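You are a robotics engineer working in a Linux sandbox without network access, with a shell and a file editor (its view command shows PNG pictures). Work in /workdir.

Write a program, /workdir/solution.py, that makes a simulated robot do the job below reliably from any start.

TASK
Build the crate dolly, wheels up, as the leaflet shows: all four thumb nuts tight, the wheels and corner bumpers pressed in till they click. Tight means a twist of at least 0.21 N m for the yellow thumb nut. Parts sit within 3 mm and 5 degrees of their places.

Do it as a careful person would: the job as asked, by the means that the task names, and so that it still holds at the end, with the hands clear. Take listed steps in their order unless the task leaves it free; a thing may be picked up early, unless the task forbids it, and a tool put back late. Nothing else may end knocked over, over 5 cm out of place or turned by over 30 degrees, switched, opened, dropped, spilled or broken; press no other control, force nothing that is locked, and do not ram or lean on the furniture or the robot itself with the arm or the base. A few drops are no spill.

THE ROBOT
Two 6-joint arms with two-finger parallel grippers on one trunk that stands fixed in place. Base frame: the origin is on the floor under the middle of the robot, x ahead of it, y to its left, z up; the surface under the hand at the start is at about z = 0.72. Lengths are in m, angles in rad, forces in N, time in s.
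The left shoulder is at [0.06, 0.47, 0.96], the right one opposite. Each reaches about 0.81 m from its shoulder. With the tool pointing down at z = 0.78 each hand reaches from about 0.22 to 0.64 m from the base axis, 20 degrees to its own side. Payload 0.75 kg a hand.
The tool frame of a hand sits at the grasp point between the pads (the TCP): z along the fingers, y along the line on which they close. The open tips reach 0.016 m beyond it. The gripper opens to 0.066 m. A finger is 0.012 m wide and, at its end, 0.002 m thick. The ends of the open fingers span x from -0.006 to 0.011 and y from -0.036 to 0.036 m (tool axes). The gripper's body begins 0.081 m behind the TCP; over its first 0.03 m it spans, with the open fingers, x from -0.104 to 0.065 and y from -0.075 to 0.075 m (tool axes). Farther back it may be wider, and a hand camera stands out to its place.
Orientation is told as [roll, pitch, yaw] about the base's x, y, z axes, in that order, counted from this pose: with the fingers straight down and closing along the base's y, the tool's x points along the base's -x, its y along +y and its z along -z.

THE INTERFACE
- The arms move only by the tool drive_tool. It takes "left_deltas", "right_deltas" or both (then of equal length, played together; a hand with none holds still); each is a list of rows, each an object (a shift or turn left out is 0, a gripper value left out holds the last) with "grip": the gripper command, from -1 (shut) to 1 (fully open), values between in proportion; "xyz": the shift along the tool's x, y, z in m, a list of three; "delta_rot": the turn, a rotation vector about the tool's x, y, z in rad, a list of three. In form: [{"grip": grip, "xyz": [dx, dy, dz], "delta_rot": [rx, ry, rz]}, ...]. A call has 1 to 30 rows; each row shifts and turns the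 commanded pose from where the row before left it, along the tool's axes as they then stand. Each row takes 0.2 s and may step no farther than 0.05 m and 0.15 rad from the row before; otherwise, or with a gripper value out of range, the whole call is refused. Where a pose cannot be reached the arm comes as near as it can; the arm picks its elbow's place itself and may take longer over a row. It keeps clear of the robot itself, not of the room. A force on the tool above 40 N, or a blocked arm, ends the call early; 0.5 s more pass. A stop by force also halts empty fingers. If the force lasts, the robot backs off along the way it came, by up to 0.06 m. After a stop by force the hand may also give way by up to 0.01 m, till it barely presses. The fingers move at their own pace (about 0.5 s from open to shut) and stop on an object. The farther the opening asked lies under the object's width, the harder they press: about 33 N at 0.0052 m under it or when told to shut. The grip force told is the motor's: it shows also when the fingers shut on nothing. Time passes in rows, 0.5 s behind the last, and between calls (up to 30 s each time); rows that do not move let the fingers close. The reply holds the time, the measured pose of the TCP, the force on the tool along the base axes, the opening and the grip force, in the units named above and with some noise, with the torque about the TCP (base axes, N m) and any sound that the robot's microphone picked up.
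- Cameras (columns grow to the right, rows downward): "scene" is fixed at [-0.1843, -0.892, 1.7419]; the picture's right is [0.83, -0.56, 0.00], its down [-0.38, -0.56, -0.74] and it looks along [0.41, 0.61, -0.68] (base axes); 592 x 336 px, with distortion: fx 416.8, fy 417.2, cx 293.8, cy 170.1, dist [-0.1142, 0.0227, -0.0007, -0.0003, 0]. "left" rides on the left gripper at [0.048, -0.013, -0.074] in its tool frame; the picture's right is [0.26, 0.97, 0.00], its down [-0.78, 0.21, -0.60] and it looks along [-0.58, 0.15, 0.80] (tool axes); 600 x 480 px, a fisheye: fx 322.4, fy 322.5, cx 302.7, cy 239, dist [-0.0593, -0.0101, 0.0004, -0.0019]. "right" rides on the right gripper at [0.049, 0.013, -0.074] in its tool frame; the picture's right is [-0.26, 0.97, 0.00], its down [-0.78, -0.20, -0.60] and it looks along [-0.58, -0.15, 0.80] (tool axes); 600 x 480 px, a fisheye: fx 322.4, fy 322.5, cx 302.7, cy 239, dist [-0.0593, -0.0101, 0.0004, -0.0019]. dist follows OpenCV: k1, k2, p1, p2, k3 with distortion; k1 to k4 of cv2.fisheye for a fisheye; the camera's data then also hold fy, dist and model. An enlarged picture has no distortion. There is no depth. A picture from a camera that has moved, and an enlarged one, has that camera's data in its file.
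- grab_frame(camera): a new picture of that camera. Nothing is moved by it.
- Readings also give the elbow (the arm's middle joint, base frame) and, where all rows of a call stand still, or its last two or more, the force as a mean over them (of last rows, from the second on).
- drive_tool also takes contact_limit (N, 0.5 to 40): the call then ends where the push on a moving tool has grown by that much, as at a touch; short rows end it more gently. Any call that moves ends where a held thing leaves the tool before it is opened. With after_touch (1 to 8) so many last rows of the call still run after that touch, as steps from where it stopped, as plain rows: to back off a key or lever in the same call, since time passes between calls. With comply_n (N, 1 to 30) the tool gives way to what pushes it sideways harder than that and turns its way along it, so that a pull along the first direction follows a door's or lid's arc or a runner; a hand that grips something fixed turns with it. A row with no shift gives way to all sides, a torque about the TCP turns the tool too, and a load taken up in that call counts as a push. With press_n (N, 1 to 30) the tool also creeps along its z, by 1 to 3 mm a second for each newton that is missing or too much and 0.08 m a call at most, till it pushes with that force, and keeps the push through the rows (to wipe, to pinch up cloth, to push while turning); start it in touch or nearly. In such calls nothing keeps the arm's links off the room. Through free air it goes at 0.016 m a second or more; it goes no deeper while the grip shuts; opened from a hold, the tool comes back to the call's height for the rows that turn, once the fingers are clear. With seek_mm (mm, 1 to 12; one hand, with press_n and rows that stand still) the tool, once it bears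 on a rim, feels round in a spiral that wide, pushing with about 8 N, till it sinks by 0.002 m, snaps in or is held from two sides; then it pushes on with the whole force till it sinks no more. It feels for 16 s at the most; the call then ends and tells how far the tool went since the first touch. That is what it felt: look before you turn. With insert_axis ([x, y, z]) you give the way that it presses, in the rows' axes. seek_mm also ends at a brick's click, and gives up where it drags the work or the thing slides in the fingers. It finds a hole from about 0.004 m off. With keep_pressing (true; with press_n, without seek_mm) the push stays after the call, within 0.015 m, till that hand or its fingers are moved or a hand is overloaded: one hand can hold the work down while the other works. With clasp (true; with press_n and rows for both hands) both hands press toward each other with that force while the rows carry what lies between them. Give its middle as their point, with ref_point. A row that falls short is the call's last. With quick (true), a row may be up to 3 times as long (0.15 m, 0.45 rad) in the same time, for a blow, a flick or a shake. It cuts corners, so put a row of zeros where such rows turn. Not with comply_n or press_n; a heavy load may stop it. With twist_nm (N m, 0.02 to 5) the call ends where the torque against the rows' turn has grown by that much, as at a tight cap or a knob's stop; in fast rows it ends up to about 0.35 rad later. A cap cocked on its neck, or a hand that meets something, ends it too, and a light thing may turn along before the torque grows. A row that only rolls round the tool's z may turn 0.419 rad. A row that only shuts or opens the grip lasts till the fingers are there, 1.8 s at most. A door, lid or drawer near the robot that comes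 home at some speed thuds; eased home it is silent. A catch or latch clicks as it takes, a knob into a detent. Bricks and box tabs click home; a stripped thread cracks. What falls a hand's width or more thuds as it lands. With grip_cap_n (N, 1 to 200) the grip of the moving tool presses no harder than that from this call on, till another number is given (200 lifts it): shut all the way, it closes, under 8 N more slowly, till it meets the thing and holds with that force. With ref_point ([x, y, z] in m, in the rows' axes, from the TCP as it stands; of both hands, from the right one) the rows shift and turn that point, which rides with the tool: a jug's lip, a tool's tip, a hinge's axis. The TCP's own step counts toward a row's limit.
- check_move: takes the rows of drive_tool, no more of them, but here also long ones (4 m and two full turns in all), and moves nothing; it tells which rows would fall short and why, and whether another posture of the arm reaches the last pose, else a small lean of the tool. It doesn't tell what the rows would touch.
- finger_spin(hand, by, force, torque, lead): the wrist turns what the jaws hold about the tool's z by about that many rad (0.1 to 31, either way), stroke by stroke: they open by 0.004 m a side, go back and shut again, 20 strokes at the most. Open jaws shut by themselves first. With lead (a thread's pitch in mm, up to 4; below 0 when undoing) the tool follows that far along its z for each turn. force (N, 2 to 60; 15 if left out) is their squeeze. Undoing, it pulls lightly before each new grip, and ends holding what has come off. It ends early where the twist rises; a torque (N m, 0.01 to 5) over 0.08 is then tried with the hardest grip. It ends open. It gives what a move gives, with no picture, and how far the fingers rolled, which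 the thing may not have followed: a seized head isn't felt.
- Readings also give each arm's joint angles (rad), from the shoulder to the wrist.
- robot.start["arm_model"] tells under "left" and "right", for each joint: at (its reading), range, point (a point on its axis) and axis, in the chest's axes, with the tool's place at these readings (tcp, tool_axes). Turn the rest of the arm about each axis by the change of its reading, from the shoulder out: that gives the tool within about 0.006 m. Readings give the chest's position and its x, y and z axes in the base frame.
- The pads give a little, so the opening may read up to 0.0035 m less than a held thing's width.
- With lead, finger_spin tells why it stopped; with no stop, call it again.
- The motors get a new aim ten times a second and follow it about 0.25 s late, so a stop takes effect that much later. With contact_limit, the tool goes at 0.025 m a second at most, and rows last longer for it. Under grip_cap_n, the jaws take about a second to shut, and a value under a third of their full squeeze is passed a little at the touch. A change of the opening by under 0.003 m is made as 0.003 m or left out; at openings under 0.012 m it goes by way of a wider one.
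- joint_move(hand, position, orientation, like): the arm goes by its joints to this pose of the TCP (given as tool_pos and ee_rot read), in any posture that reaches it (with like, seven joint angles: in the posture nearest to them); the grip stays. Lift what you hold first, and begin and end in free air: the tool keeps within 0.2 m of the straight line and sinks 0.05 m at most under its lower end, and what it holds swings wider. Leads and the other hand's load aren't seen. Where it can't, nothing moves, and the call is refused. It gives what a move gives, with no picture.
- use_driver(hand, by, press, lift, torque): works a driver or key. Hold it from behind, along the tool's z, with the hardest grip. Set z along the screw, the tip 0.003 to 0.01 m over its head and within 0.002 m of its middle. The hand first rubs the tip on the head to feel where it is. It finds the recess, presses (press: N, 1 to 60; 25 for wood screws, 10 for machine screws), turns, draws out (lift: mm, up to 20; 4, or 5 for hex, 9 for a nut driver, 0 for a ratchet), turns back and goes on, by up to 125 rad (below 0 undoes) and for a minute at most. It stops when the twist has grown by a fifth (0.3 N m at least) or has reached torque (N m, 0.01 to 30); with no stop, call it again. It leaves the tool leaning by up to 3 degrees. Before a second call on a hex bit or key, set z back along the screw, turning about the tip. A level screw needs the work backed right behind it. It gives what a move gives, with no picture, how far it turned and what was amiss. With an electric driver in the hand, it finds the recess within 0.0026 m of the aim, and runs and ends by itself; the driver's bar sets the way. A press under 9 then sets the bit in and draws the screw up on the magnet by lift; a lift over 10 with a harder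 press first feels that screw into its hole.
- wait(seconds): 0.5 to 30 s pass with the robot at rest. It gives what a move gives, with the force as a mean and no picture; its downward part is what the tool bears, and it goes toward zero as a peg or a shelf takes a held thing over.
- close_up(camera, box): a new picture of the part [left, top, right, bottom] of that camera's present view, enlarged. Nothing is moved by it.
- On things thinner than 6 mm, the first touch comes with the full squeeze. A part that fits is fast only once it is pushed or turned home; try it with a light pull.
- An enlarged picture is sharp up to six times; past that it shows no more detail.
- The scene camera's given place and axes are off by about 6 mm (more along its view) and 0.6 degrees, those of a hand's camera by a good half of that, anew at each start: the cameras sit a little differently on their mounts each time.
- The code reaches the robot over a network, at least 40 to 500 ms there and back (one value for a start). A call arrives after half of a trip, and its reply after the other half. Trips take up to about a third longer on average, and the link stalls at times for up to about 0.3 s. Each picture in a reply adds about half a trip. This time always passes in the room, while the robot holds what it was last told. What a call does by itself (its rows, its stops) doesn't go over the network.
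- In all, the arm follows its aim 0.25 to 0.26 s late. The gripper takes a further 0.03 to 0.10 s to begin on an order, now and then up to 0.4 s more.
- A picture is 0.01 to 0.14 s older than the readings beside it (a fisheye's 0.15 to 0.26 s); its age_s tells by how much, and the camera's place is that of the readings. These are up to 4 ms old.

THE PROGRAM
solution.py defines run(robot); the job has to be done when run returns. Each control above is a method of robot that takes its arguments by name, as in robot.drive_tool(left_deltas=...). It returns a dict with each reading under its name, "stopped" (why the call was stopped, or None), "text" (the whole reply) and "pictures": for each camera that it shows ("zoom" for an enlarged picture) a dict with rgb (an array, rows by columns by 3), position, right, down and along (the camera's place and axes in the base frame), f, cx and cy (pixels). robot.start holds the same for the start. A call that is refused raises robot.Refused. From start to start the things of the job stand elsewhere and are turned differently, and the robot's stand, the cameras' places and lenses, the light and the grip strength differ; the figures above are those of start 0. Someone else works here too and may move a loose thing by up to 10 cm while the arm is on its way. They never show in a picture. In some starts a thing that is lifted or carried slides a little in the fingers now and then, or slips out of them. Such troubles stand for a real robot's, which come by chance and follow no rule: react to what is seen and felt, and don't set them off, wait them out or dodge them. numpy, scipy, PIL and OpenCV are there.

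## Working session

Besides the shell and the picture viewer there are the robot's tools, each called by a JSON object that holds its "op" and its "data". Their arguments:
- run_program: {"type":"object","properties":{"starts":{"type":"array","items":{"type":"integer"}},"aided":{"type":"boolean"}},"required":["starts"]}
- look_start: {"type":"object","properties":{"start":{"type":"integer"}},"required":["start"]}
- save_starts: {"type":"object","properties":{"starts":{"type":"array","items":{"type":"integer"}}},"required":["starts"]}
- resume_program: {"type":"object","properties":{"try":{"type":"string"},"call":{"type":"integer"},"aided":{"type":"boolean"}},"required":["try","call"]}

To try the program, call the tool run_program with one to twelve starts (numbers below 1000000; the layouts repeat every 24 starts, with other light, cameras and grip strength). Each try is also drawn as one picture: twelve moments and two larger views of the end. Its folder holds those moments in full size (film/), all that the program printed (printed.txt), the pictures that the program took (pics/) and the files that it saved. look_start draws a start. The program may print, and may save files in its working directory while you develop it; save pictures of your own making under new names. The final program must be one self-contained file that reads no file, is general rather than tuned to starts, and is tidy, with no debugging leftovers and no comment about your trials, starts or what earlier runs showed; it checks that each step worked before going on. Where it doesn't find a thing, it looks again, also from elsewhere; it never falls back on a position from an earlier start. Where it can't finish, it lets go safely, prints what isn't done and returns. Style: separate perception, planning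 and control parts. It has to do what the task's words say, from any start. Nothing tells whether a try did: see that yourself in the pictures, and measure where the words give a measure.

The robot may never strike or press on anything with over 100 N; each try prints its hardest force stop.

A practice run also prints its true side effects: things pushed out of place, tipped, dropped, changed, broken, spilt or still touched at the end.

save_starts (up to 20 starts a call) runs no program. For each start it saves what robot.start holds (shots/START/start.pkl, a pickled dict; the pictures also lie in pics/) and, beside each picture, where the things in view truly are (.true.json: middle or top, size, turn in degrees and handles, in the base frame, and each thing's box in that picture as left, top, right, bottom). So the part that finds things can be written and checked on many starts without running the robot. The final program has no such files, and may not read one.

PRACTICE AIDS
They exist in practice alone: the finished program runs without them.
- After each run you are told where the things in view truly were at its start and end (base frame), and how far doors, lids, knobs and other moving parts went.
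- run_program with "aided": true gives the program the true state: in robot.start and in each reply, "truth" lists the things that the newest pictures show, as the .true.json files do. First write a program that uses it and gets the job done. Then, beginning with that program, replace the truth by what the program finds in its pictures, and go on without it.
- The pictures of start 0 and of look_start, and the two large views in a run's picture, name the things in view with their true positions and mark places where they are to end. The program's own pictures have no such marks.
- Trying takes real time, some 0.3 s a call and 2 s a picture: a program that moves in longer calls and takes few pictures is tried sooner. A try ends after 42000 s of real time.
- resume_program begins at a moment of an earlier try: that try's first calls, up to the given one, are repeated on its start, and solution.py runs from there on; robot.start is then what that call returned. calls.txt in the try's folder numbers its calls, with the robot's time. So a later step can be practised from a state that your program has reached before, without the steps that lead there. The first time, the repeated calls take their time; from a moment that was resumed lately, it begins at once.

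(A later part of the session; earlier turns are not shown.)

```bash
cd /workdir && cat src/p7_room.py src/p8_plan.py
```

```text
from p0_base import *
from p1b_kit import *
from p2_kin import *
from p4b_world import *
# ======================================================================
# Planning: the room that the hand needs, and ways to hold the parts
# ======================================================================


def outline_points(corners, spacing):
    """Points along a closed outline."""
    corners = np.asarray(corners, float)
    return np.vstack([np.linspace(a, b, math.ceil(np.linalg.norm(b - a) / spacing), endpoint=False)
                      for a, b in zip(corners, np.roll(corners, -1, axis=0))])


def frame_points(x, y, z, spacing):
    return outline_points([(x[0], y[0], z), (x[1], y[0], z), (x[1], y[1], z), (x[0], y[1], z)], spacing)


def finger_points(width, levels=(15.7, 11, 6, 0, -7, -15, -25, -35, -48, -64)):
    sections = np.array([(-64, -29, 29, 7, 34), (-48, -23, 29, 6, 28), (-35, -18, 21, 4.8, 23.3),
                         (15.7, 0.2, 10, 0, 1.8)])
    rings = []
    for z in levels:
        back, front, inner, outer = (np.interp(z, sections[:, 0], column) for column in sections[:, 1:].T)
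        rings.append(frame_points((back, front), (inner, outer), z, 6 + (16 - z) / 12))
    one = millimetres(np.vstack(rings)) + (0, width / 2, 0)
    return np.vstack([one, one * (1, -1, 1)])


def body_points(side):
    """The hand behind the fingers: rail, camera, motor, the block at its back, and the wrist."""
    camera = (0, 26) if side == "right" else (-26, 0)
    boxes = [((-20, 16), (-75, 75), (-70, -96)), ((46, 65), camera, (-72, -92)),
             ((-35, 30), (-20, 20), (-110, -150)), ((-104, -66), (-22, 22), (-92, -135))]
    rings = [frame_points(x, y, z, 19) for x, y, levels in boxes for z in levels]
    return millimetres(np.vstack(rings + [circle(38, z, 10) for z in (-170, -200, -225)]))


def part_points(kind):
    points = SHAPES[kind].edges[:, :3]
    return points[np.unique(np.round(points / (5 * MM)), axis=0, return_index=True)[1]]


BODY_POINTS = {side: body_points(side) for side in ("left", "right")}
PART_POINTS = {kind: part_points(kind) for kind in KINDS}


class Relief:
    """The height of all that is on the table, grown sideways a little, some more, and widely."""

    CELL = 2 * MM
    LOW, HIGH = np.array([-0.1, -0.9]), np.array([1.0, 0.9])
    TIGHT, ROOMY, WIDE = range(3)

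    def __init__(self, world, without=()):
        self.axes = [np.arange(low, high, self.CELL, dtype=np.float32) for low, high in zip(self.LOW, self.HIGH)]
        heights = self.surroundings(world.mat)
        for body in (world.body("mat"), *world.bodies(without=(*without, *world.held()))):
            for solid in body.shape.solids:
                self.draw(heights, solid, body.frame)
        self.maps = [cv2.dilate(heights, cv2.getStructuringElement(cv2.MORPH_ELLIPSE, (size, size)))
                     for size in (3, 7, 11)]
        x, y = self.grid(inverse(world.mat))
        self.maps[self.WIDE] = np.maximum(self.maps[self.WIDE], np.float32(TABLE_TOP + CLUTTER * (np.abs(y) > 0.48)))
        x, y = self.grid(np.eye(4))
        for chain in world.belief.chains.values():
            self.maps[self.WIDE][np.hypot(x - chain.shoulder[0], y - chain.shoulder[1]) < 0.09] = chain.shoulder[2]

    def grid(self, frame):
        x, y = self.axes[0][:, None], self.axes[1][None, :]
        return [a * x + b * y + (c * MAT_TOP + d) for a, b, c, d in frame[:2].astype(np.float32)]

    def surroundings(self, mat):
        """The table, with the leaflet and the crates that stand behind the mat."""
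        x, y = self.grid(inverse(mat))
        behind = x - np.where((y > 0.03) & (y < 0.46), 0.208, 0.27)
        return (TABLE_TOP + np.clip(5 * behind, 0, 0.4)).astype(np.float32)

    def draw(self, heights, solid, frame):
        corners = carry(frame, solid.corners)[:, :2]
        low = np.maximum(np.floor((corners.min(0) - self.LOW) / self.CELL).astype(int), 0)
        high = np.maximum(np.ceil((corners.max(0) - self.LOW) / self.CELL).astype(int) + 1, 0)
        window = tuple(slice(a, b) for a, b in zip(low, high))
        x, y = self.axes[0][window[0], None], self.axes[1][None, window[1]]
        top, bottom = np.full(heights[window].shape, np.inf), np.full(heights[window].shape, -np.inf)
        for a, b, c, d in solid.planes @ inverse(frame):
            level = (0.5 * self.CELL * math.hypot(a, b) - d - a * x - b * y) / (c if abs(c) > 1e-6 else 1e-6)
            if c > -1e-6:
                top = np.minimum(top, level)
            else:
                bottom = np.maximum(bottom, level)
        heights[window] = np.where(top >= bottom, np.maximum(top, heights[window]), heights[window])

    def gaps(self, frames, points, grown):
        """For each frame, the least height of the points that ride on it over what is below them."""
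        placed = frames[..., :3, :3] @ points.T + frames[..., :3, 3:]
        rows, columns = (np.clip((placed[..., k, :] - self.LOW[k]) / self.CELL + 0.5, 0, len(self.axes[k]) - 1)
                         .astype(np.int32) for k in (0, 1))
        return (placed[..., 2, :] - self.maps[grown][rows, columns]).min(-1)

    def crowding(self, frames, points, least):
        """A cost for small things that come near others; endless where they would touch."""
        tight, roomy = (self.gaps(frames, points, grown) for grown in (self.TIGHT, self.ROOMY))
        return np.where(tight < least, np.inf, 1.5 * ramp(roomy, least, least - 5 * MM))


def tool_pose(yaw, pitch, tips=(0, 0, 0), depth=0.0):
    """The fingertips pass this point by the depth; a pitch leans the hand to the side of its camera."""
    axes = about_z(yaw * DEG) @ about_y(-pitch * DEG) @ DOWN
    return pose(tips - axes @ (TIP_MIDDLE, 0, TIP - depth), axes)


class Grip:
    """A way to hold a part: the tool's pose in the part's frame, and the width between the pads."""

    def __init__(self, tool, width, cost=0.0):
        self.tool, self.width, self.cost = tool, width, cost
        self.opening = min(width + 15 * MM, FULL_WIDTH)
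        self.fingers = np.vstack([finger_points(self.opening), finger_points(width, (15.7, 11))])


def grip_from_above(yaw, pitch, middle, lowest, width, cost=0.0):
    """The pads lie round this middle, and no corner of a fingertip is lower than told."""
    depth = (middle[2] - lowest - 4.9 * abs(math.sin(pitch * DEG))) / math.cos(pitch * DEG)
    return Grip(tool_pose(yaw, pitch, millimetres(middle), depth * MM), width * MM, cost)


def make_grips():
    pitches = (0, 8, 16, 24, 31, 38, 45, -12, -24)
    upright = pose(axes=Z_TO_X.T)
    return {
        "brace": [grip_from_above(-90, pitch, (0, y, 4), 1.5, 39.8, y / 40)
                  for y in (0, 25) for pitch in pitches[:5]],
        "fork": [grip_from_above(yaw, pitch, (0, -3, 27), 20, 32.6, cost)
                 for yaw, cost in ((-90, 0), (90, 1)) for pitch in pitches],
        "nut": [grip_from_above(0, pitch, (0, 0, 11), lowest, 29.4, cost)
                for lowest, cost in ((3, 0), (7, 1.5)) for pitch in pitches],
        "bumper": [grip_from_above(0, pitch, (0, 0, 12), lowest, 36, cost)
                   for lowest, cost in ((5, 0), (9, 1.5)) for pitch in pitches],
        "wheel": [Grip(upright @ tool_pose(90, 0, (0, 0, reach * MM)), 20.2 * MM, cost)
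                  for reach, cost in ((11, 0), (15, 1))]
                 + [Grip(tool_pose(0, pitch, depth=6 * MM), 2 * WHEEL_RADIUS, 0.5) for pitch in range(-85, 91, 5)],
    }


def spins(count):
    return np.array([pose(axes=about_z(2 * math.pi * k / count)) for k in range(count)])


CLUTTER = 45 * MM
GRIPS = make_grips()
SYMMETRIES = {"brace": spins(2), "fork": spins(1), "nut": spins(24), "bumper": spins(24),
              "wheel": np.concatenate([spins(24), spins(24) @ pose(axes=DOWN)])}
PLAIN_GRIPS = {kind: (SYMMETRIES[kind][::2 if len(SYMMETRIES[kind]) > 2 else 1, None]
                      @ np.array([grip.tool for grip in GRIPS[kind] if grip.cost < 1])).reshape(-1, 4, 4) for kind in KINDS}
from p7_room import *
from p5_hand import *
from collections import Counter, namedtuple
# ======================================================================
# Planning: poses and ways for the hands
# ======================================================================

HOVER = 45 * MM
LONGEST = 0.597


def strain(chain, tools, slack=0.0):
    """How awkward each pose is for the arm; endless where the arm cannot take it."""
    q, stretch = chain.solve(tools), chain.stretch(tools)
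    lean = np.arccos(np.clip(-tools[..., 2, 2], -1, 1))
    cost = ((lean / (30 * DEG)) ** 2 + 0.5 * q[..., 3] ** 2 + 1.5 * ramp(stretch, 0.575, LONGEST)
            + ramp(stretch, 0.26, 0.18) + ramp(np.abs(q[..., 5]), 2.2, 2.9)
            + ramp(q[..., 4], 0.6, 0.3) + ramp(q[..., 4], 1.9, 2.1))
    possible = (chain.allows(q, 0.06 - 12 * slack) & (np.abs(q[..., 3]) < 1.7 + 25 * slack) & (lean < 66 * DEG + 25 * slack)
                & (np.maximum(stretch, np.linalg.norm(chain.wrist(tools) + HOVER * EZ, axis=-1) - 3 * MM) < LONGEST + slack))
    return np.where(possible, cost, np.inf)


def pose_costs(hand, tools, fingers, relief, slack=0.0):
    """The cost of coming straight down to each of these poses; the slack eases the limits once the hand is on its way."""
    costs = np.where(np.abs(tools[..., 2, 1]) < 0.25 + 20 * slack, strain(hand.chain, tools, slack), np.inf)
    left = np.isfinite(costs)
    gaps = relief.gaps(tools[left], BODY_POINTS[hand.side], Relief.WIDE)
    costs[left] += np.where(gaps < 9 * MM - 1.5 * slack, np.inf, 2 * ramp(gaps, 22 * MM, 9 * MM))
    left = np.isfinite(costs)
    costs[left] += relief.crowding(tools[left], fingers, 0.5 * MM - slack)
    return costs


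def grip_costs(hand, kind, frame, relief, grips=None, slack=0.0):
    """For a part at this pose: the cost of each grip (rows) in each symmetric turn of the part (columns)."""
    grips = grips or GRIPS[kind]
    tools = frame @ SYMMETRIES[kind] @ np.array([grip.tool for grip in grips])[:, None]
    costs = np.empty(tools.shape[:2])
    for width in {grip.width for grip in grips}:
        rows = [k for k, grip in enumerate(grips) if grip.width == width]
        costs[rows] = pose_costs(hand, tools[rows], grips[rows[0]].fingers, relief, slack)
    return costs + [[grip.cost] for grip in grips]


def within_reach(chain, tool):
    """The pose, drawn towards the shoulder if it is too far out."""
    return shifted(tool, -unit(chain.wrist(tool)) * max(0, chain.stretch(tool) - LONGEST - 3 * MM))


def route(hand, start, goal, relief, margin=14 * MM):
    """Poses that take the hand and its load from start to goal, no higher than they must be; or None."""
    chain = hand.chain
    first, last = chain.solve(start), chain.solve(goal)
    count = math.ceil(max(np.abs(last - first).max() / 0.11, np.linalg.norm(goal[:3, 3] - start[:3, 3]) / 0.03, 1))
    shares = np.linspace(0, 1, count + 1)
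    points = [finger_points(hand.width), BODY_POINTS[hand.side]]
    if hand.load:
        points.append(carry(hand.load.local, PART_POINTS[hand.load.kind]))
    points = np.vstack(points)
    for bow in (0, 0.06, 0.12, -0.06):
        tools = np.array([chain.forward(first + share * (last - first)) for share in shares])
        tools[:, :3, 3] = np.linspace(start[:3, 3], goal[:3, 3], count + 1)
        tools[:, 0, 3] -= bow * np.sin(math.pi * shares)
        lacks = np.maximum(margin - relief.gaps(tools, points, Relief.WIDE), 0)
        rises = [lacks[max(0, k - 2):k + 3].max() for k in range(count + 1)]
        tools = [within_reach(chain, shifted(tool, rise * EZ)) for tool, rise in zip(tools, rises)]
        tools = [*line(start, tools[0], 0.02)[:-1], *tools, *line(tools[-1], goal, 0.015)]
        q = chain.solve(np.array(tools))
        if max(rises) < 0.16 and chain.allows(q, -0.05).all() and np.abs(np.diff(q, axis=0)).max() < 0.5:
            return tools


def viewpoint(hand, point, distance=0.24, swing=0.0):
    """A pose from which the hand's camera has the point in plain view; or None."""
    away = point - hand.chain.shoulder
    for pitch in range(0, 41, 10):
        tool = tool_pose((0.5 * math.atan2(away[1], away[0]) + swing) / DEG, pitch)
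        tool[:3, 3] = point - tool[:3, :3] @ (distance * about_y(-20 * DEG)[:, 2] + hand.mount[:3, 3])
        if hand.chain.stretch(tool) < 0.59 and hand.chain.allows(hand.chain.solve(tool), 0.1):
            return tool


# ======================================================================
# Planning: where the deck stands while the hands work on it
# ======================================================================

BLOCK_EDGE = BLOCK_X + BLOCK_HALF[0]
HOME = tuple(DECK_HOME[:2, 3])
NEAR_STATION = 12 * MM
STATIONS = [(x * MM, y * MM) for x in (40, 18, -50, -72, -94, -135) for y in range(-55, 56, 11)]


def lifted_deck(station, tilt):
    """On the mat: the deck's pose with its near edge raised."""
    return pose((station[0] + DECK_HALF[0], station[1], 0), about_y(tilt)) @ pose((-DECK_HALF[0], 0, DECK_THICKNESS))


def resting_deck(station):
    """On the mat: the deck lies flat, or with its near part on the braces' blocks, or wholly on them."""
    if station[0] < BLOCK_EDGE:
        return pose((*station, BLOCK_HEIGHT + SLAB))
    rise = (BLOCK_HEIGHT + SLAB - DECK_THICKNESS) * (station[0] - DECK_HALF[0] < BLOCK_EDGE)
    return lifted_deck(station, rise / (station[0] + DECK_HALF[0] - BLOCK_EDGE))


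def swept(points, start, end, margin, extent=(-DECK_HALF, DECK_HALF)):
    """Whether the deck comes near any of these points of the mat on its way between two stations."""
    offsets = points[:, None, :2] - np.linspace(start, end, 12)
    return ((offsets > extent[0] - margin) & (offsets < extent[1] + margin)).all(-1).any()


def unease(hands, seat, mat, station):
    """How hard the work on a seat is with the deck at this station."""
    if seat.is_handle:
        return 0.0 if distance(station, HOME) < NEAR_STATION else np.inf
    deck = mat @ resting_deck(station)
    tools = deck @ seat.local @ PLAIN_GRIPS[seat.kind]
    cost = min(strain(hand.chain, tools).min() + 1.5 * (seat.local[1, 3] * hand.chain.shoulder[1] < 0)
               for hand in hands.values())
    if seat.kind == "nut":
        tools = deck @ seat.local @ SPINNING_POSES
        cost = 0.5 * min(cost, 1.5) + min(strain(hand.chain, tools).min() for hand in hands.values())
    overhang = BLOCK_EDGE - station[0] - seat.local[0, 3]
    if seat.kind == "wheel":
        return 0.7 * cost + 0.3 * (overhang > 0.01) if overhang < 0.055 else np.inf
    return cost + 0.4 * (overhang > 0.055)


# ======================================================================
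# Planning: the next step of the job
# ======================================================================

Carry = namedtuple("Carry", "cost hand part grip turn seat spot")
Fasten = namedtuple("Fasten", "cost hand seat tool")
Shift = namedtuple("Shift", "station")
Spot = namedtuple("Spot", "carrier local")

NUT_AXIS = 3 * MM
PRESS_OPENINGS = {"wheel": 22 * MM, "bumper": 0.0}


def spinning_pose(yaw):
    """From the nut's underside: the tool upright round it."""
    tool = tool_pose(yaw, 0, (0, 0, 3 * MM))
    return shifted(tool, (TIP_MIDDLE - NUT_AXIS) * tool[:3, 0])


def pressing_poses(kind):
    """From the part's origin, in the deck's axes: the fingertips' lowest corners on its top."""
    top = BUMPER_HEIGHT if kind == "bumper" else math.sqrt(WHEEL_RADIUS ** 2 - (PRESS_OPENINGS[kind] / 2) ** 2)
    yaws = range(0, 360, 10) if kind == "bumper" else [base + yaw for base in (0, 180) for yaw in range(-30, 31, 10)]
    tools = [(tool_pose(yaw, pitch, (0, 0, top)), pitch) for yaw in yaws for pitch in range(-24, 49, 6)]
    return np.array([shifted(tool, -4.9 * MM * np.sign(pitch) * tool[:3, 0]) for tool, pitch in tools])


def make_spots(kind):
    """Places where a part may be put down for a while."""
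    if kind == "wheel":
        return ([Spot("mat", pose((*middle, WHEEL_RADIUS), about_z(math.pi / 2) @ Z_TO_X)) for middle in CHOCKS]
                + [Spot("deck", pose((-14 * MM, y * MM, WHEEL_RADIUS), Z_TO_X)) for y in (-60, -20, 20, 60)])
    if kind == "brace":
        return ([Spot("deck", pose(millimetres((-12, y, 4)))) for y in (-90, -65, -40, 0, 40, 65, 90)]
                + [Spot("mat", pose(millimetres((0, y, 0)), about_z(math.pi / 2))) for y in (-385, -245, 245, 385)])
    yaws = np.arange(8) * 45 * DEG if kind == "fork" else [0]
    spots = [Spot("mat", pose(millimetres((x, y, 0)), about_z(yaw)))
             for x in range(-140, 141, 40) for y in range(-385, 386, 55) for yaw in yaws]
    if kind == "fork":
        return spots + [Spot("deck", pose(millimetres((-14, y, 4)), about_z(yaw)))
                        for y in (-100, -50, 0, 50, 100) for yaw in (0, math.pi)]
    return spots + [Spot("deck", pose(millimetres((-109, y, 0)))) for y in (-75, -25, 25, 75)]


SPOTS = {kind: make_spots(kind) for kind in KINDS}
SPINNING_POSES = np.array([spinning_pose(yaw) for yaw in range(0, 360, 30)])
PRESSING_POSES = {kind: pressing_poses(kind) for kind in PRESS_OPENINGS}


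def cheapest(steps):
    return min((step for step in steps if step and step.cost < np.inf), key=lambda step: step.cost, default=None)


class Planner:
    """Chooses each step anew from the state of the world; what has failed before costs more."""

    EXTRA_CARRY, EASY = 3.5, 1.8

    def __init__(self, hands, world):
        self.hands, self.world = hands, world
        self.failures = Counter()
        self.target = None

    def blame(self, step):
        if isinstance(step, Carry):
            row = GRIPS[step.part.kind].index(step.grip)
            self.failures.update([(step.part, row), (step.part, row, step.turn), (step.seat, row)])
        elif isinstance(step, Fasten):
            self.failures[step.seat, step.hand] += 1
        else:
            self.failures[step.station,] += 1

    @property
    def station(self):
        return tuple((inverse(self.world.mat) @ self.world.deck)[:2, 3])

    def pick_costs(self, hand, part, relief):
        costs = grip_costs(hand, part.kind, self.world.frame(part), relief)
        for key, count in self.failures.items():
            if key[0] is part:
                costs[key[1:]] += count
        return costs

    def seat_costs(self, hand, seat, relief):
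        costs = grip_costs(hand, seat.kind, self.world.deck @ seat.local, relief).min(1)
        return costs + [self.failures[seat, row] for row in range(len(costs))] + (seat.local[0, 3] < 0) * (3 if seat.kind == "wheel" else 1)

    def carry(self, hand, part, picks, puts, seat=None, spot=None):
        totals = picks.min(1) + puts
        best = totals.argmin()
        return Carry(totals[best] + 2 * ramp(part.score, 0.7, 0.4), hand, part, GRIPS[part.kind][best],
                     picks[best].argmin(), seat, spot)

    def free_spots(self, kind, relief, way):
        """The spots with room for such a part, off this way of the deck."""
        def on_mat(points):
            return (np.abs(points[:, :2]) < MAT_HALF - 4 * MM).all() and not swept(points, *way, 25 * MM)

        spots = [spot for spot in SPOTS[kind] if spot.carrier == "deck" or on_mat(carry(spot.local, PART_POINTS[kind]))]
        frames = np.array([self.world.carrier_frame(spot.carrier) @ spot.local for spot in spots]).reshape(-1, 4, 4)
        costs = relief.crowding(frames, PART_POINTS[kind], (-3 if kind == "wheel" else -0.7) * MM)
        return [(spot, frame, cost) for spot, frame, cost in zip(spots, frames, costs) if cost < np.inf]

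    def put_down(self, part, relief, onward, way):
        """The best carry to a free spot, counting what comes after."""
        spots, steps, known = self.free_spots(part.kind, relief, way), [], {}
        for hand in self.hands.values():
            picks = self.pick_costs(hand, part, relief)
            if picks.min() == np.inf:
                continue
            for k in self.promising(hand, spots, 48 if part.kind == "fork" else 12):
                spot, frame, crowding = spots[k]
                if k not in known:
                    known[k] = {h: grip_costs(h, part.kind, frame, relief).min(1) for h in self.hands.values()}
                steps.append(self.carry(hand, part, picks, known[k][hand] + crowding + onward(known[k]), spot=spot))
        return cheapest(steps)

    def promising(self, hand, spots, count):
        """Of many spots, some in easy reach of this hand and some between the hands."""
        places = np.array([frame[:2, 3] for _, frame, _ in spots]).reshape(-1, 2)
        crowding = 0.1 * np.array([cost for _, _, cost in spots])
        reaches = {h: np.linalg.norm(places - h.chain.shoulder[:2], axis=1) for h in self.hands.values()}
        return {*np.argsort(np.abs(reaches[hand] - 0.42) + crowding)[:count],
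                *np.argsort(np.max(list(reaches.values()), axis=0) + crowding)[:count // 2]}

    def spot_for_load(self, hand):
        """The nearest spot at which the hand can put down what it holds, as it holds it; or None."""
        relief, part = Relief(self.world), hand.load
        grips = [Grip(inverse(part.local), hand.width)]
        steps = [Carry(grip_costs(hand, part.kind, frame, relief, grips).min() + crowding
                       + 5 * distance(frame[:3, 3], hand.tool[:3, 3]), hand, part, grips[0], 0, None, spot)
                 for spot, frame, crowding in self.free_spots(part.kind, relief, (self.station,) * 2)]
        return cheapest(steps)

    def put_away(self, part, way):
        def onward(costs):
            return 0.5 * min(cost.min() for cost in costs.values()) if part.kind != "brace" else 0

        return self.put_down(part, Relief(self.world, [part]), onward, way)

    def robbery(self, part, seat):
        """The cost of taking a part across the deck from a side that needs it."""
        side = np.sign(part.local[1, 3])
        needed = sum(other.kind == part.kind and not other.part and other.local[1, 3] * side > 0
                     for other in self.world.seats)
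        spare = sum(other.local[1, 3] * side > 0 for other in self.world.loose(part.kind)) - needed
        return 1.5 * self.EXTRA_CARRY * (part.carrier == "mat" and seat.local[1, 3] * side < 0 and spare < 1)

    def bring(self, seats):
        """The best carry towards one of these seats: straight there, or by way of a new grip."""
        options = []
        for part in self.world.loose(seats[0].kind):
            relief = Relief(self.world, [part])
            puts = {hand: {seat: self.seat_costs(hand, seat, relief) for seat in seats} for hand in self.hands.values()}
            steps = []
            for hand in self.hands.values():
                picks = self.pick_costs(hand, part, relief)
                steps += [self.carry(hand, part, picks, costs + self.robbery(part, seat), seat)
                          for seat, costs in puts[hand].items()]
            onward = {hand: np.min([costs + self.robbery(part, seat) for seat, costs in puts[hand].items()], axis=0)
                      for hand in puts}
            options.append((part, relief, onward, cheapest(steps)))
        direct = cheapest(option[3] for option in options)
        if direct and direct.cost < 2 * self.EXTRA_CARRY:
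            return direct
        return cheapest([direct] + [self.put_down(
            part, relief, lambda costs: self.EXTRA_CARRY + min((costs[h] + puts[h]).min() for h in puts),
            (self.station,) * 2) for part, relief, puts, _ in options if not part.regrips > 2])

    def fasten(self, seat):
        relief, steps = Relief(self.world, [seat.part]), []
        frame = self.world.deck @ pose(seat.local[:3, 3])
        for hand in self.hands.values():
            if seat.kind == "nut":
                tools = SPINNING_POSES
                costs = strain(hand.chain, frame @ tools)
            else:
                tools = PRESSING_POSES[seat.kind]
                costs = pose_costs(hand, frame @ tools, finger_points(PRESS_OPENINGS[seat.kind]), relief)
                for k in np.flatnonzero(np.isfinite(costs)):
                    costs[k] += (hand.chain.jacobian(hand.chain.solve(frame @ tools[k]))[2, 3] / 0.015) ** 2
            steps.append(Fasten(costs.min() + self.failures[seat, hand], hand, seat, tools[costs.argmin()]))
        return cheapest(steps)

    def work(self, seats):
        """The best step on these seats with the deck where it is."""
        empty = [seat for seat in seats if not seat.part]
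        return cheapest(self.fasten(seat) for seat in seats if seat.part) or (self.bring(empty) if empty else None)

    def in_the_way(self, station):
        points = {part: carry(part.local, PART_POINTS[part.kind]) for part in self.world.loose()}
        riding = np.vstack([-DECK_HALF, DECK_HALF, *(points[part][:, :2] for part in points if part.carrier == "deck")])
        return [part for part in points if part.carrier == "mat"
                and swept(points[part], self.station, station, 14 * MM, (riding.min(0), riding.max(0)))]

    def worth(self, station, stages):
        """How much of the job can be done in its order at this station, less what it takes to get there."""
        worth = -2.0 * len(self.in_the_way(station)) - 6 * np.abs(np.subtract(station, HOME)).sum()
        for seats in stages:
            costs = np.array([unease(self.hands, seat, self.world.mat, station) for seat in seats])
            worth += np.maximum(3 - costs, 0).sum()
            if costs.max() > self.EASY:
                break
        return worth

    def shift(self, station):
        """The next step that takes the deck to this station."""
        self.target = station
        parts = self.in_the_way(station)
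        if not parts:
            return Shift(station)
        return cheapest(self.put_away(part, (self.station, station)) for part in parts)

    def next_step(self, stages):
        """The next step towards the open seats, given stage by stage; or None if there is none."""
        if self.target and distance(self.target, self.station) > NEAR_STATION:
            step = self.shift(self.target)
            if step:
                return step
        self.target = None
        costs = {seat: unease(self.hands, seat, self.world.mat, self.station) for seat in stages[0]}
        step = self.work([seat for seat in stages[0] if costs[seat] < self.EASY])
        if step:
            return step
        stations = [station for station in STATIONS if self.failures[station,] < 2
                    and distance(station, self.station) > NEAR_STATION
                    and any(unease(self.hands, seat, self.world.mat, station) < min(self.EASY - 0.2, cost - 0.4)
                            for seat, cost in costs.items())]
        for station in sorted(stations, key=lambda station: -self.worth(station, stages))[:4]:
            step = self.shift(station)
            if step:
                return step
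        self.target = None
        return self.work([seat for seat in stages[0] if costs[seat] < np.inf])
```

```bash
cd /workdir && cat src/p3_view.py src/p2_kin.py src/p1_shape.py
```

```text
from p0_base import *
from p1_shape import *
# ======================================================================
# Perception: pictures, and fitting shapes to their edges
# ======================================================================

COLOUR_TRUST = np.array([0, 0.9, 0.6, 0.7, 0.4, 0.8, 0.8])


def edge_strength(gradient):
    """0 for the grain of a picture, towards 1 for a plain edge."""
    square = np.maximum(gradient - 0.006, 0) ** 2
    return square / (square + 0.022 ** 2)


class View:
    """One picture with its lens and the pose of its camera."""

    BINS = 8

    def __init__(self, picture):
        self.rgb = np.asarray(picture["rgb"])
        self.height, self.width = self.rgb.shape[:2]
        self.model = picture.get("model") if picture.get("dist") is not None else None
        self.dist = picture.get("dist")
        self.focal = np.array([picture["f"], picture.get("fy", picture["f"])], float)
        self.centre = np.array([picture["cx"], picture["cy"]], float)
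        axes = np.array([picture["right"], picture["down"], picture["along"]], float).T
        self.frame = pose(picture["position"], Rotation.from_matrix(axes).as_matrix())
        self.blockers = []
        self.tone = cv2.GaussianBlur(np.log(self.rgb.astype(np.float32) + 20), (0, 0), 0.8)
        self._cache = {}

    @property
    def eye(self):
        return self.frame[:3, 3]

    def project(self, points):
        local = (np.asarray(points, float) - self.eye) @ self.frame[:3, :3]
        if self.model == "fisheye":
            off_axis = np.maximum(np.hypot(local[..., 0], local[..., 1]), 1e-9)
            angle = np.minimum(np.arctan2(off_axis, local[..., 2]), 1.5)
            flat = local[..., :2] * (self._fisheye(angle) / off_axis)[..., None]
        else:
            flat = local[..., :2] / np.maximum(local[..., 2:], 1e-4)
            if self.model:
                flat = self._radial(flat)
        return flat * self.focal + self.centre

    def _fisheye(self, angle):
        k1, k2, k3, k4 = self.dist
        square = angle * angle
        return angle * (1 + square * (k1 + square * (k2 + square * (k3 + square * k4))))

    def _radial(self, flat):
        k1, k2, p1, p2, k3 = self.dist
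        x, y = flat[..., 0], flat[..., 1]
        square = np.minimum(x * x + y * y, 1.5)
        gain = 1 + square * (k1 + square * (k2 + square * k3))
        return np.stack([x * gain + 2 * p1 * x * y + p2 * (square + 2 * x * x),
                         y * gain + 2 * p2 * x * y + p1 * (square + 2 * y * y)], -1)

    def contains(self, pixels, border=3):
        inside = ((pixels[..., 0] > border) & (pixels[..., 0] < self.width - 1 - border)
                  & (pixels[..., 1] > border) & (pixels[..., 1] < self.height - 1 - border))
        if self.model == "fisheye":
            inside &= np.linalg.norm(pixels - self.centre, axis=-1) < 0.49 * self.width
        return inside

    def sees(self, points, bodies=()):
        seen = self.contains(self.project(points))
        for body in (*self.blockers, *bodies):
            if seen.any():
                seen[seen] = ~body.hides(self.eye, points[seen])
        return seen

    def sample(self, image, pixels):
        """The image's values at a table of pixels."""
        return cv2.remap(image, np.asarray(pixels, np.float32), None, cv2.INTER_LINEAR,
                         borderMode=cv2.BORDER_REPLICATE)

    def cached(self, key, make):
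        if key not in self._cache:
            self._cache[key] = make()
        return self._cache[key]

    def chroma(self):
        """Yellowness and redness, with the light's colour cast taken out."""
        red, green, blue = cv2.split(self.tone)
        yellowness, redness = (red + green) / 2 - blue, red - green
        grey = (np.abs(yellowness) < 0.18) & (np.abs(redness) < 0.18) & (green > 4.5) & (self.rgb.max(2) < 250)
        if grey.sum() > 2000:
            yellowness -= np.median(yellowness[grey][::7])
            redness -= np.median(redness[grey][::7])
        return yellowness, redness

    def colour(self, name):
        """A picture that steps by about 1 between a thing of this colour and what is round it."""
        def make():
            if name in ("light", "dark"):
                return self.tone.mean(2) * (3.0 if name == "light" else -3.0)
            yellowness, redness = self.cached("chroma", self.chroma)
            if name == "blue":
                return ramp(-yellowness, 0.12, 0.38)
            if name == "red":
                return ramp(redness, 0.25, 0.5)
            if name == "yellow":
                return ramp(yellowness, 0.35, 0.65) * ramp(redness, 0.55, 0.4)
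            return (ramp(yellowness, 0.07, 0.15) * ramp(yellowness, 0.65, 0.5) * ramp(redness, 0.2, 0.1)
                    * ramp(self.tone[..., 1], 3.9, 4.2))
        return self.cached(name, make)

    def edge_maps(self, blur):
        """How near each pixel is to an edge, for each direction of its normal; coarser with more blur."""
        def sharp():
            dx = cv2.Sobel(self.tone, cv2.CV_32F, 1, 0, scale=1 / 8)
            dy = cv2.Sobel(self.tone, cv2.CV_32F, 0, 1, scale=1 / 8)
            xx, xy, yy = (cv2.transform(product, np.full((1, 3), 1 / 3)) for product in (dx * dx, dx * dy, dy * dy))
            spread = np.hypot(xx - yy, 2 * xy) + 1e-12
            size = np.sqrt(spread)
            strength = edge_strength(size) * (size > 0.75 * cv2.dilate(size, np.ones((3, 3), np.uint8)))
            cosine, sine = (xx - yy) / spread, 2 * xy / spread
            return [(255 * strength * np.clip(2 * math.cos(a) * cosine + 2 * math.sin(a) * sine - 1, 0, 1))
                    .astype(np.uint8) for a in np.arange(self.BINS) * 2 * math.pi / self.BINS]

        def make():
            step = max(1, blur // 4)
            box = np.ones((2 * (blur // 2) + 1,) * 2, np.uint8)
            maps = np.array([cv2.GaussianBlur(cv2.dilate(m, box)[::step, ::step], (0, 0), 0.6 * blur / step)
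                             for m in self.cached("edges", sharp)])
            maps[:, [0, -1], :] = maps[:, :, [0, -1]] = 0
            return maps
        return self.cached(("edges", blur), make)


class Outline:
    """The edge points of some bodies that a view shows, spread evenly over the picture."""

    def __init__(self, view, bodies, others=(), spacing=4.0):
        self.view = view
        pieces = []
        for body in bodies:
            points, tangents, outward, colours, weights = body.shape.outline(carry(inverse(body.frame), view.eye))
            axes = body.frame[:3, :3].T
            pieces.append((carry(body.frame, points), tangents @ axes, outward @ axes, colours, weights * body.weight))
        points, tangents, outward, colours, weights = (np.concatenate(piece) for piece in zip(*pieces))
        pixels = view.project(points)
        keep = view.contains(pixels) & (np.abs((tangents * unit(points - view.eye)).sum(1)) < 0.968)
        keep = np.flatnonzero(keep)
        keep = keep[view.sees(points[keep], (*bodies, *others))]
        keep = keep[np.unique((pixels[keep] // spacing).astype(int) @ (1, 4096), return_index=True)[1]]
        self.points, self.pixels, self.colours, self.weights = points[keep], pixels[keep], colours[keep], weights[keep]
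        along, out = (view.project(self.points + 0.1 * MM * way[keep]) - self.pixels for way in (tangents, outward))
        normals = unit(along)[:, ::-1] * (1, -1)
        self.normals = normals * np.where((normals * out).sum(1) < 0, -1, 1)[:, None]

    def __len__(self):
        return len(self.points)

    def thin_out(self, count, random):
        """Keep so many points, the weighty ones rather, which then all count the same."""
        chances = np.cumsum(self.weights)
        keep = np.searchsorted(chances, (np.arange(count) + random.random()) / count * chances[-1])
        keep, repeats = np.unique(keep, return_counts=True)
        self.points, self.pixels, self.normals = self.points[keep], self.pixels[keep], self.normals[keep]
        self.colours, self.weights = self.colours[keep], repeats / count

    def flow(self, pivot):
        """Pixels moved by each point per unit of twist about the pivot: (points, 2, 6)."""
        step = 0.05 * MM
        shift = np.stack([self.view.project(self.points + step * axis) - self.pixels for axis in np.eye(3)], -1) / step
        return np.concatenate([shift, np.cross((self.points - pivot)[:, None, :], shift)], -1)

    def colour_steps(self, pixels, gap):
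        """For a row of pixels for each point: how well the colours to both sides suit its edge."""
        factors = np.ones(pixels.shape[:2], np.float32)
        for index in np.unique(self.colours[self.colours > 0]):
            own = self.colours == index
            image, side = self.view.colour(COLOURS[index]), gap * self.normals[own, None, :]
            step = self.view.sample(image, pixels[own] - side) - self.view.sample(image, pixels[own] + side)
            factors[own] = 1 - COLOUR_TRUST[index] * ramp(step, 0.6, 0.1)
        return factors

    def scores(self, shifts, blur):
        """How well the outline lies on edges, for each column of a table of shifts of its points."""
        maps, step = self.view.edge_maps(blur), max(1, blur // 4)
        pixels = self.pixels[:, None, :].astype(np.float32) + shifts
        columns = np.clip(pixels[..., 0] / step + 0.5, 0, maps.shape[2] - 1).astype(np.int32)
        rows = np.clip(pixels[..., 1] / step + 0.5, 0, maps.shape[1] - 1).astype(np.int32)
        bins = np.round(np.arctan2(self.normals[:, 1], self.normals[:, 0]) / math.pi * View.BINS).astype(int)
        near = maps[bins[:, None] % View.BINS, rows, columns] * self.colour_steps(pixels, 1.5 + 0.7 * blur)
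        return self.weights @ near / (255 * self.weights.sum())

    def edges_found(self, reach):
        """Offsets and strengths of the picture's edges along each point's normal."""
        steps = np.arange(-reach - 2, reach + 3, dtype=float)
        across = self.pixels[:, None, :] + steps[None, :, None] * self.normals[:, None, :]
        along = self.normals[:, None, ::-1] * (1, -1)
        left, middle, right = (self.view.sample(self.view.tone, across + k * along) for k in (-1.3, 0, 1.3))
        profile = (left + middle + right) / 3
        normal = np.sqrt(((profile[:, 2:] - profile[:, :-2]) ** 2).mean(2)) / 2
        sideways = np.sqrt(((right - left) ** 2).mean(2))[:, 2:-2] / 2.6
        before, here, after = normal[:, :-2], normal[:, 1:-1], normal[:, 2:]
        peak = (here >= before) & (here > after) & (sideways < 0.6 * here)
        offsets = steps[2:-2] + 0.5 * (before - after) / np.minimum(before - 2 * here + after, -1e-9)
        strengths = edge_strength(here) * self.colour_steps(across[:, 2:-2], 2.5)
        return np.where(peak, offsets, 0), np.where(peak, strengths, 0)


class Fit:
    """A fitted twist about a pivot, the share of the outline that bears it out, and what the edges tell."""

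    def __init__(self, pivot, twist):
        self.pivot, self.twist = pivot, twist
        self.support, self.count = 0.0, 0
        self.information, self.evidence = np.zeros((6, 6)), np.zeros(6)

    @property
    def motion(self):
        return twisted(np.eye(4), self.twist, self.pivot)


def moved_bodies(bodies, motion):
    return [Body(b.shape, motion @ b.frame, b.margin, b.weight) for b in bodies]


def search_motion(view, bodies, others, pivot, spread, keep=3):
    """Twists that bring the outlines roughly onto edges, best first: a shrinking random search."""
    random = np.random.default_rng(0)
    outline = Outline(view, bodies, others, spacing=5.0)
    if len(outline) < 5:
        return [np.zeros(6)]
    outline.thin_out(240, random)
    flow = (outline.flow(pivot) @ spread).astype(np.float32)
    gains, modes = np.linalg.eigh(np.einsum("n,nij,nik->jk", outline.weights, flow, flow))
    gains = np.sqrt(np.maximum(gains, 1e-9))

    def score(trials, blur):
        shifts = (flow @ trials.T.astype(np.float32)).transpose(0, 2, 1)
        return outline.scores(shifts, blur) - 0.004 * (trials * trials).sum(1)

    def distinct(trials, scores, apart, count):
        scaled, chosen = trials @ modes * gains, []
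        while len(chosen) < count and scores.max() > -np.inf:
            chosen.append(scores.argmax())
            scores[np.linalg.norm(scaled - scaled[chosen[-1]], axis=1) < apart] = -np.inf
        return trials[chosen]

    blurs = [b for b in (16, 8, 4) if b < 0.8 * gains.max()] + [2]
    trials = np.vstack([np.zeros(6), 1.2 * random.standard_normal((600 * len(blurs), 6))])
    for blur in blurs:
        trials = distinct(trials, score(trials, blur), blur, 12)
        for size in (1.0, 0.7, 0.4):
            steps = random.standard_normal((len(trials), 32, 6)) * np.minimum(size * blur / gains, 0.6)
            steps[:, 0] = 0
            near = trials[:, None] + steps @ modes.T
            best = score(near.reshape(-1, 6), blur).reshape(len(trials), -1).argmax(1)
            trials = near[np.arange(len(trials)), best]
    return list(distinct(trials, score(trials, 2), 3, keep) @ spread.T)


def refine_motion(view, bodies, others, pivot, spread, twist, widths=(4.0, 2.0, 1.0)):
    """Least squares on the nearest edges, with the spread as the prior."""
    prior = np.linalg.inv(spread @ spread.T)
    fit = Fit(pivot, twist)
    for width in widths:
        outline = Outline(view, moved_bodies(bodies, fit.motion), others)
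        if len(outline) < 5:
            return Fit(pivot, twist)
        rates = np.einsum("ni,nij->nj", outline.normals, outline.flow(pivot + fit.twist[:3]))
        offsets, strengths = outline.edges_found(int(2.5 * width) + 1)
        rows, step = np.arange(len(rates)), np.zeros(6)
        for scale in np.geomspace(width, max(0.5 * width, 0.7), 5):
            misses = offsets - (rates @ step)[:, None]
            weights = strengths / (1 + (misses / (1.5 * scale)) ** 2) ** 2
            best = weights.argmax(1)
            weight, miss = weights[rows, best] * outline.weights, misses[rows, best]
            weighted = rates * weight[:, None] / (1.5 * scale) ** 2
            fit.information = weighted.T @ rates
            step = step + np.linalg.solve(prior + fit.information, weighted.T @ miss - prior @ (fit.twist + step))
        fit.twist = np.r_[fit.twist[:3] + step[:3], turn_vector(turn(step[3:]) @ turn(fit.twist[3:]))]
        fit.evidence = (prior + fit.information) @ fit.twist
        fit.support, fit.count = float(weight.sum() / outline.weights.sum()), len(weight)
    return fit


def fit_bodies(view, bodies, pivot, spread, others=(), search=True):
    """The rigid motion of the bodies that lays their outlines on the edges in the view."""
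    spread = np.diag(spread) if np.ndim(spread) == 1 else spread
    starts = [np.zeros(6), *(search_motion(view, bodies, others, pivot, spread) if search else [])]
    fits = [refine_motion(view, bodies, others, pivot, spread, twist) for twist in starts]
    return max(fits, key=lambda fit: fit.support - 0.004 * np.square(np.linalg.solve(spread, fit.twist)).sum())
from p0_base import *
# ======================================================================
# Kinematics of one arm
# ======================================================================

DOWN = np.diag([-1.0, 1.0, -1.0])


def about_y(angle):
    c, s = math.cos(angle), math.sin(angle)
    return np.array([[c, 0, s], [0, 1, 0], [-s, 0, c]])


def about_z(angle):
    c, s = math.cos(angle), math.sin(angle)
    return np.array([[c, -s, 0], [s, c, 0], [0, 0, 1]])


class Chain:
    """Waist, shoulder, elbow and a three-joint wrist."""

    UPPER, FORE, HAND, CRANK = 0.3059, 0.3000, 0.1997, 0.1974
    LOW = np.array([-3.0, -1.75, 0.25, -3.0, 0.2, -3.0])
    HIGH = np.array([3.0, 1.22, 3.0, 3.0, 2.17, 3.0])

    def __init__(self, shoulder):
        self.shoulder = np.array(shoulder, float)
        self.payload = 0.0

    def links(self, q):
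        """The tool's pose, and a point on each joint's axis with that axis."""
        waist = about_z(q[0])
        fore = waist @ about_y(q[1] + q[2])
        rolled = fore @ about_z(q[3])
        tool = rolled @ about_y(q[4]) @ about_z(q[5])
        elbow = self.shoulder + self.UPPER * (waist @ about_y(q[1] + self.CRANK))[:, 2]
        wrist = elbow + self.FORE * fore[:, 2]
        points = np.array([self.shoulder, self.shoulder, elbow, wrist, wrist, wrist])
        axes = np.array([EZ, waist[:, 1], waist[:, 1], fore[:, 2], rolled[:, 1], tool[:, 2]])
        return pose(wrist + self.HAND * tool[:, 2], tool), points, axes

    def forward(self, q):
        return self.links(q)[0]

    def jacobian(self, q):
        tool, points, axes = self.links(q)
        return np.vstack([np.cross(axes, tool[:3, 3] - points).T, axes.T])

    def loads(self, q):
        """Each joint's load from the weight of arm and payload, as a share of what it bears held out level."""
        tool, points, axes = self.links(q)
        hand = points[3] + 0.1 * tool[:3, 2]
        moments = np.zeros((6, 3))
        moments[1:5] = hand - points[1:5] + 1.2 * self.payload * (tool[:3, 3] - points[1:5])
        moments[1:3] += 0.8 * ((points[2] + points[3]) / 2 - points[1:3])
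        moments[1] += 0.8 * 0.7 * (points[2] - points[1])
        return (np.cross(moments, -EZ) * axes).sum(1) / (1, 1.24, 0.52, 0.1, 0.1, 1)

    def wrist(self, tools):
        return tools[..., :3, 3] - self.HAND * tools[..., :3, 2] - self.shoulder

    def stretch(self, tools):
        """How far the wrist is from the shoulder."""
        return np.linalg.norm(self.wrist(tools), axis=-1)

    def solve(self, tools):
        """The joint angles for a pose or an array of poses, elbow up; out of reach, those of the straight arm."""
        x, y, z = np.moveaxis(self.wrist(tools), -1, 0)
        bend = (x * x + y * y + z * z - self.UPPER ** 2 - self.FORE ** 2) / (2 * self.UPPER * self.FORE)
        bend = np.arccos(np.clip(bend, -1, 1))
        lift = np.arctan2(np.hypot(x, y), z) - np.arctan2(
            self.FORE * np.sin(bend), self.UPPER + self.FORE * np.cos(bend))
        waist = np.arctan2(y, x)
        c, s, cw, sw = np.cos(lift + bend), np.sin(lift + bend), np.cos(waist), np.sin(waist)
        fore = np.stack([cw * c, sw * c, -s, -sw, cw, 0 * c, cw * s, sw * s, c], -1)
        rest = fore.reshape(*np.shape(x), 3, 3) @ tools[..., :3, :3]
        return np.stack([waist, lift - self.CRANK, bend + self.CRANK,
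                         np.arctan2(rest[..., 1, 2], rest[..., 0, 2]),
                         np.arccos(np.clip(rest[..., 2, 2], -1, 1)),
                         np.arctan2(rest[..., 2, 1], -rest[..., 2, 0])], -1)

    def allows(self, q, margin=0.0):
        return np.all((q > self.LOW + margin) & (q < self.HIGH - margin), axis=-1)
from p0_base import *
# ======================================================================
# Shapes: edges to match in pictures, and convex solids
# ======================================================================

COLOURS = (None, "blue", "light", "dark", "brass", "yellow", "red")
MARK = 2


class Solid:
    """A convex body, as the planes that bound it."""

    def __init__(self, corners):
        corners = np.asarray(corners, float).reshape(-1, 3)
        self.corners, planes = corners, ConvexHull(corners).equations
        self.planes = planes[np.unique(planes.round(4), axis=0, return_index=True)[1]]
        self.centre = (corners.min(0) + corners.max(0)) / 2
        self.radius = np.linalg.norm(corners - self.centre, axis=1).max()

    def hides(self, eye, points, margin):
        """Which points lie behind the body, grown by the margin, as seen from the eye."""
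        rays = points - eye
        along = np.clip(rays @ (self.centre - eye) / (rays * rays).sum(1), 0, 1)
        miss = eye + along[:, None] * rays - self.centre
        hidden = (miss * miss).sum(1) < (self.radius + max(margin, 0)) ** 2
        if hidden.any():
            height = self.planes[:, :3] @ eye + self.planes[:, 3] - margin
            slope = rays[hidden] @ self.planes[:, :3].T
            cross = -height / np.where(np.abs(slope) < 1e-12, 1e-12, slope)
            enter = np.where(slope <= -1e-12, cross, 0).max(1)
            leave = np.where(slope > -1e-12, cross, 1).min(1)
            hidden[hidden] = enter < np.minimum(leave, 1)
        return hidden

    def distance(self, points):
        return (points @ self.planes[:, :3].T + self.planes[:, 3]).max(1)


class Shape:
    """Points on the edges of a thing, each with its direction and the two faces that meet there.

    Edges take the step, the colour and the weight that are set when they are added.
    """

    def __init__(self, colour=None, step=1.0 * MM, weight=1.0):
        self.colour, self.step, self.weight = colour, step, weight
        self.edges = np.zeros((0, 18))
        self.solids = []

    def counts(self, lengths):
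        return np.maximum(1, np.round(lengths / self.step)).astype(int)

    def add_edges(self, start, end, face_a, face_b, sharp, outward=None):
        outward = unit(np.add(face_a, face_b)) if outward is None else outward
        start, end, face_a, face_b, outward = (
            np.reshape(v, (-1, 3)) for v in np.broadcast_arrays(start, end, face_a, face_b, outward))
        counts = self.counts(np.linalg.norm(end - start, axis=1))
        index = np.repeat(np.arange(len(counts)), counts)
        share = np.concatenate([(np.arange(n) + 0.5) / n for n in counts])[:, None]
        points = start[index] + share * (end - start)[index]
        traits = np.tile([sharp, COLOURS.index(self.colour), self.weight], (len(index), 1))
        rows = np.c_[points, unit(end - start)[index], face_a[index], face_b[index], outward[index], traits]
        self.edges = np.vstack([self.edges, rows])

    def loft(self, rings, sharp_rings, sharp_sides=False, solid=True):
        """A body through closed rings that run anticlockwise about the way from first to last."""
        rings = np.asarray(rings, float)
        following = np.roll(rings, -1, axis=1)
        faces = unit(np.cross(following[:-1] + following[1:] - rings[:-1] - rings[1:],
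                              rings[1:] - rings[:-1]))
        cap = unit(np.cross(rings[0], following[0]).sum(0))
        bands = [-cap, *faces, cap]
        for k, ring in enumerate(rings):
            self.add_edges(ring, following[k], bands[k], bands[k + 1], k in sharp_rings)
        self.add_edges(rings[:-1], rings[1:], np.roll(faces, 1, axis=1), faces, sharp_sides)
        if solid:
            self.solids.append(Solid(rings[:, ::max(1, rings.shape[1] // 16)]))

    def lathe(self, profile, sharp_rings, frame=np.eye(4), solid=True):
        """A round body about z, from (radius, height) pairs."""
        self.loft([carry(frame, circle(r, z)) for r, z in profile], sharp_rings, solid=solid)

    def prism(self, outline, low, high, frame=np.eye(4), solid=True):
        rings = [carry(frame, [(x, y, z) for x, y in outline]) for z in (low, high)]
        self.loft(rings, (0, 1), sharp_sides=True, solid=solid)

    def box(self, low, high):
        outline = [low[:2], (high[0], low[1]), high[:2], (low[0], high[1])]
        self.prism(outline, low[2], high[2])

    def mark(self, radius, frame):
        """A circle on a face: the rim of a hole or the border of a colour."""
        ring = carry(frame, circle(radius, 0))
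        self.add_edges(ring, np.roll(ring, -1, axis=0), frame[:3, 2], frame[:3, 2], MARK,
                       unit(ring - frame[:3, 3]))

    def outline(self, eye):
        """The edge points that face the eye: place, direction, outward side, colour within, weight."""
        sight = eye - self.edges[:, :3]
        a = (sight * self.edges[:, 6:9]).sum(1) > 0
        b = (sight * self.edges[:, 9:12]).sum(1) > 0
        shown = (a != b) | (a & (self.edges[:, 15] > 0))
        edges = self.edges[shown]
        colours = edges[:, 16] * ((a != b)[shown] | (edges[:, 15] == MARK))
        return edges[:, :3], edges[:, 3:6], edges[:, 12:15], colours.astype(int), edges[:, 17]


def circle(radius, height, count=48):
    angles = np.arange(count) * 2 * math.pi / count
    return np.c_[radius * np.cos(angles), radius * np.sin(angles), np.full(count, height)]


def rounded_rectangle(half_x, half_y, radius, height):
    ring = []
    for k, (sx, sy) in enumerate(((1, 1), (-1, 1), (-1, -1), (1, -1))):
        for angle in (k + np.linspace(0, 1, 8)) * math.pi / 2:
            ring.append((sx * (half_x - radius) + radius * math.cos(angle),
                         sy * (half_y - radius) + radius * math.sin(angle), height))
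    return np.array(ring)


class Body:
    """A shape at a pose; the margin grows it where it hides other things."""

    def __init__(self, shape, frame, margin=-0.3 * MM, weight=1.0):
        self.shape, self.frame, self.margin, self.weight = shape, frame, margin, weight

    def hides(self, eye, points):
        back = inverse(self.frame)
        eye, points = carry(back, eye), carry(back, points)
        hidden = np.zeros(len(points), bool)
        for solid in self.shape.solids:
            hidden |= solid.hides(eye, points, self.margin)
        return hidden

    def distance(self, points):
        local = carry(inverse(self.frame), points)
        return np.min([solid.distance(local) for solid in self.shape.solids], axis=0)
```

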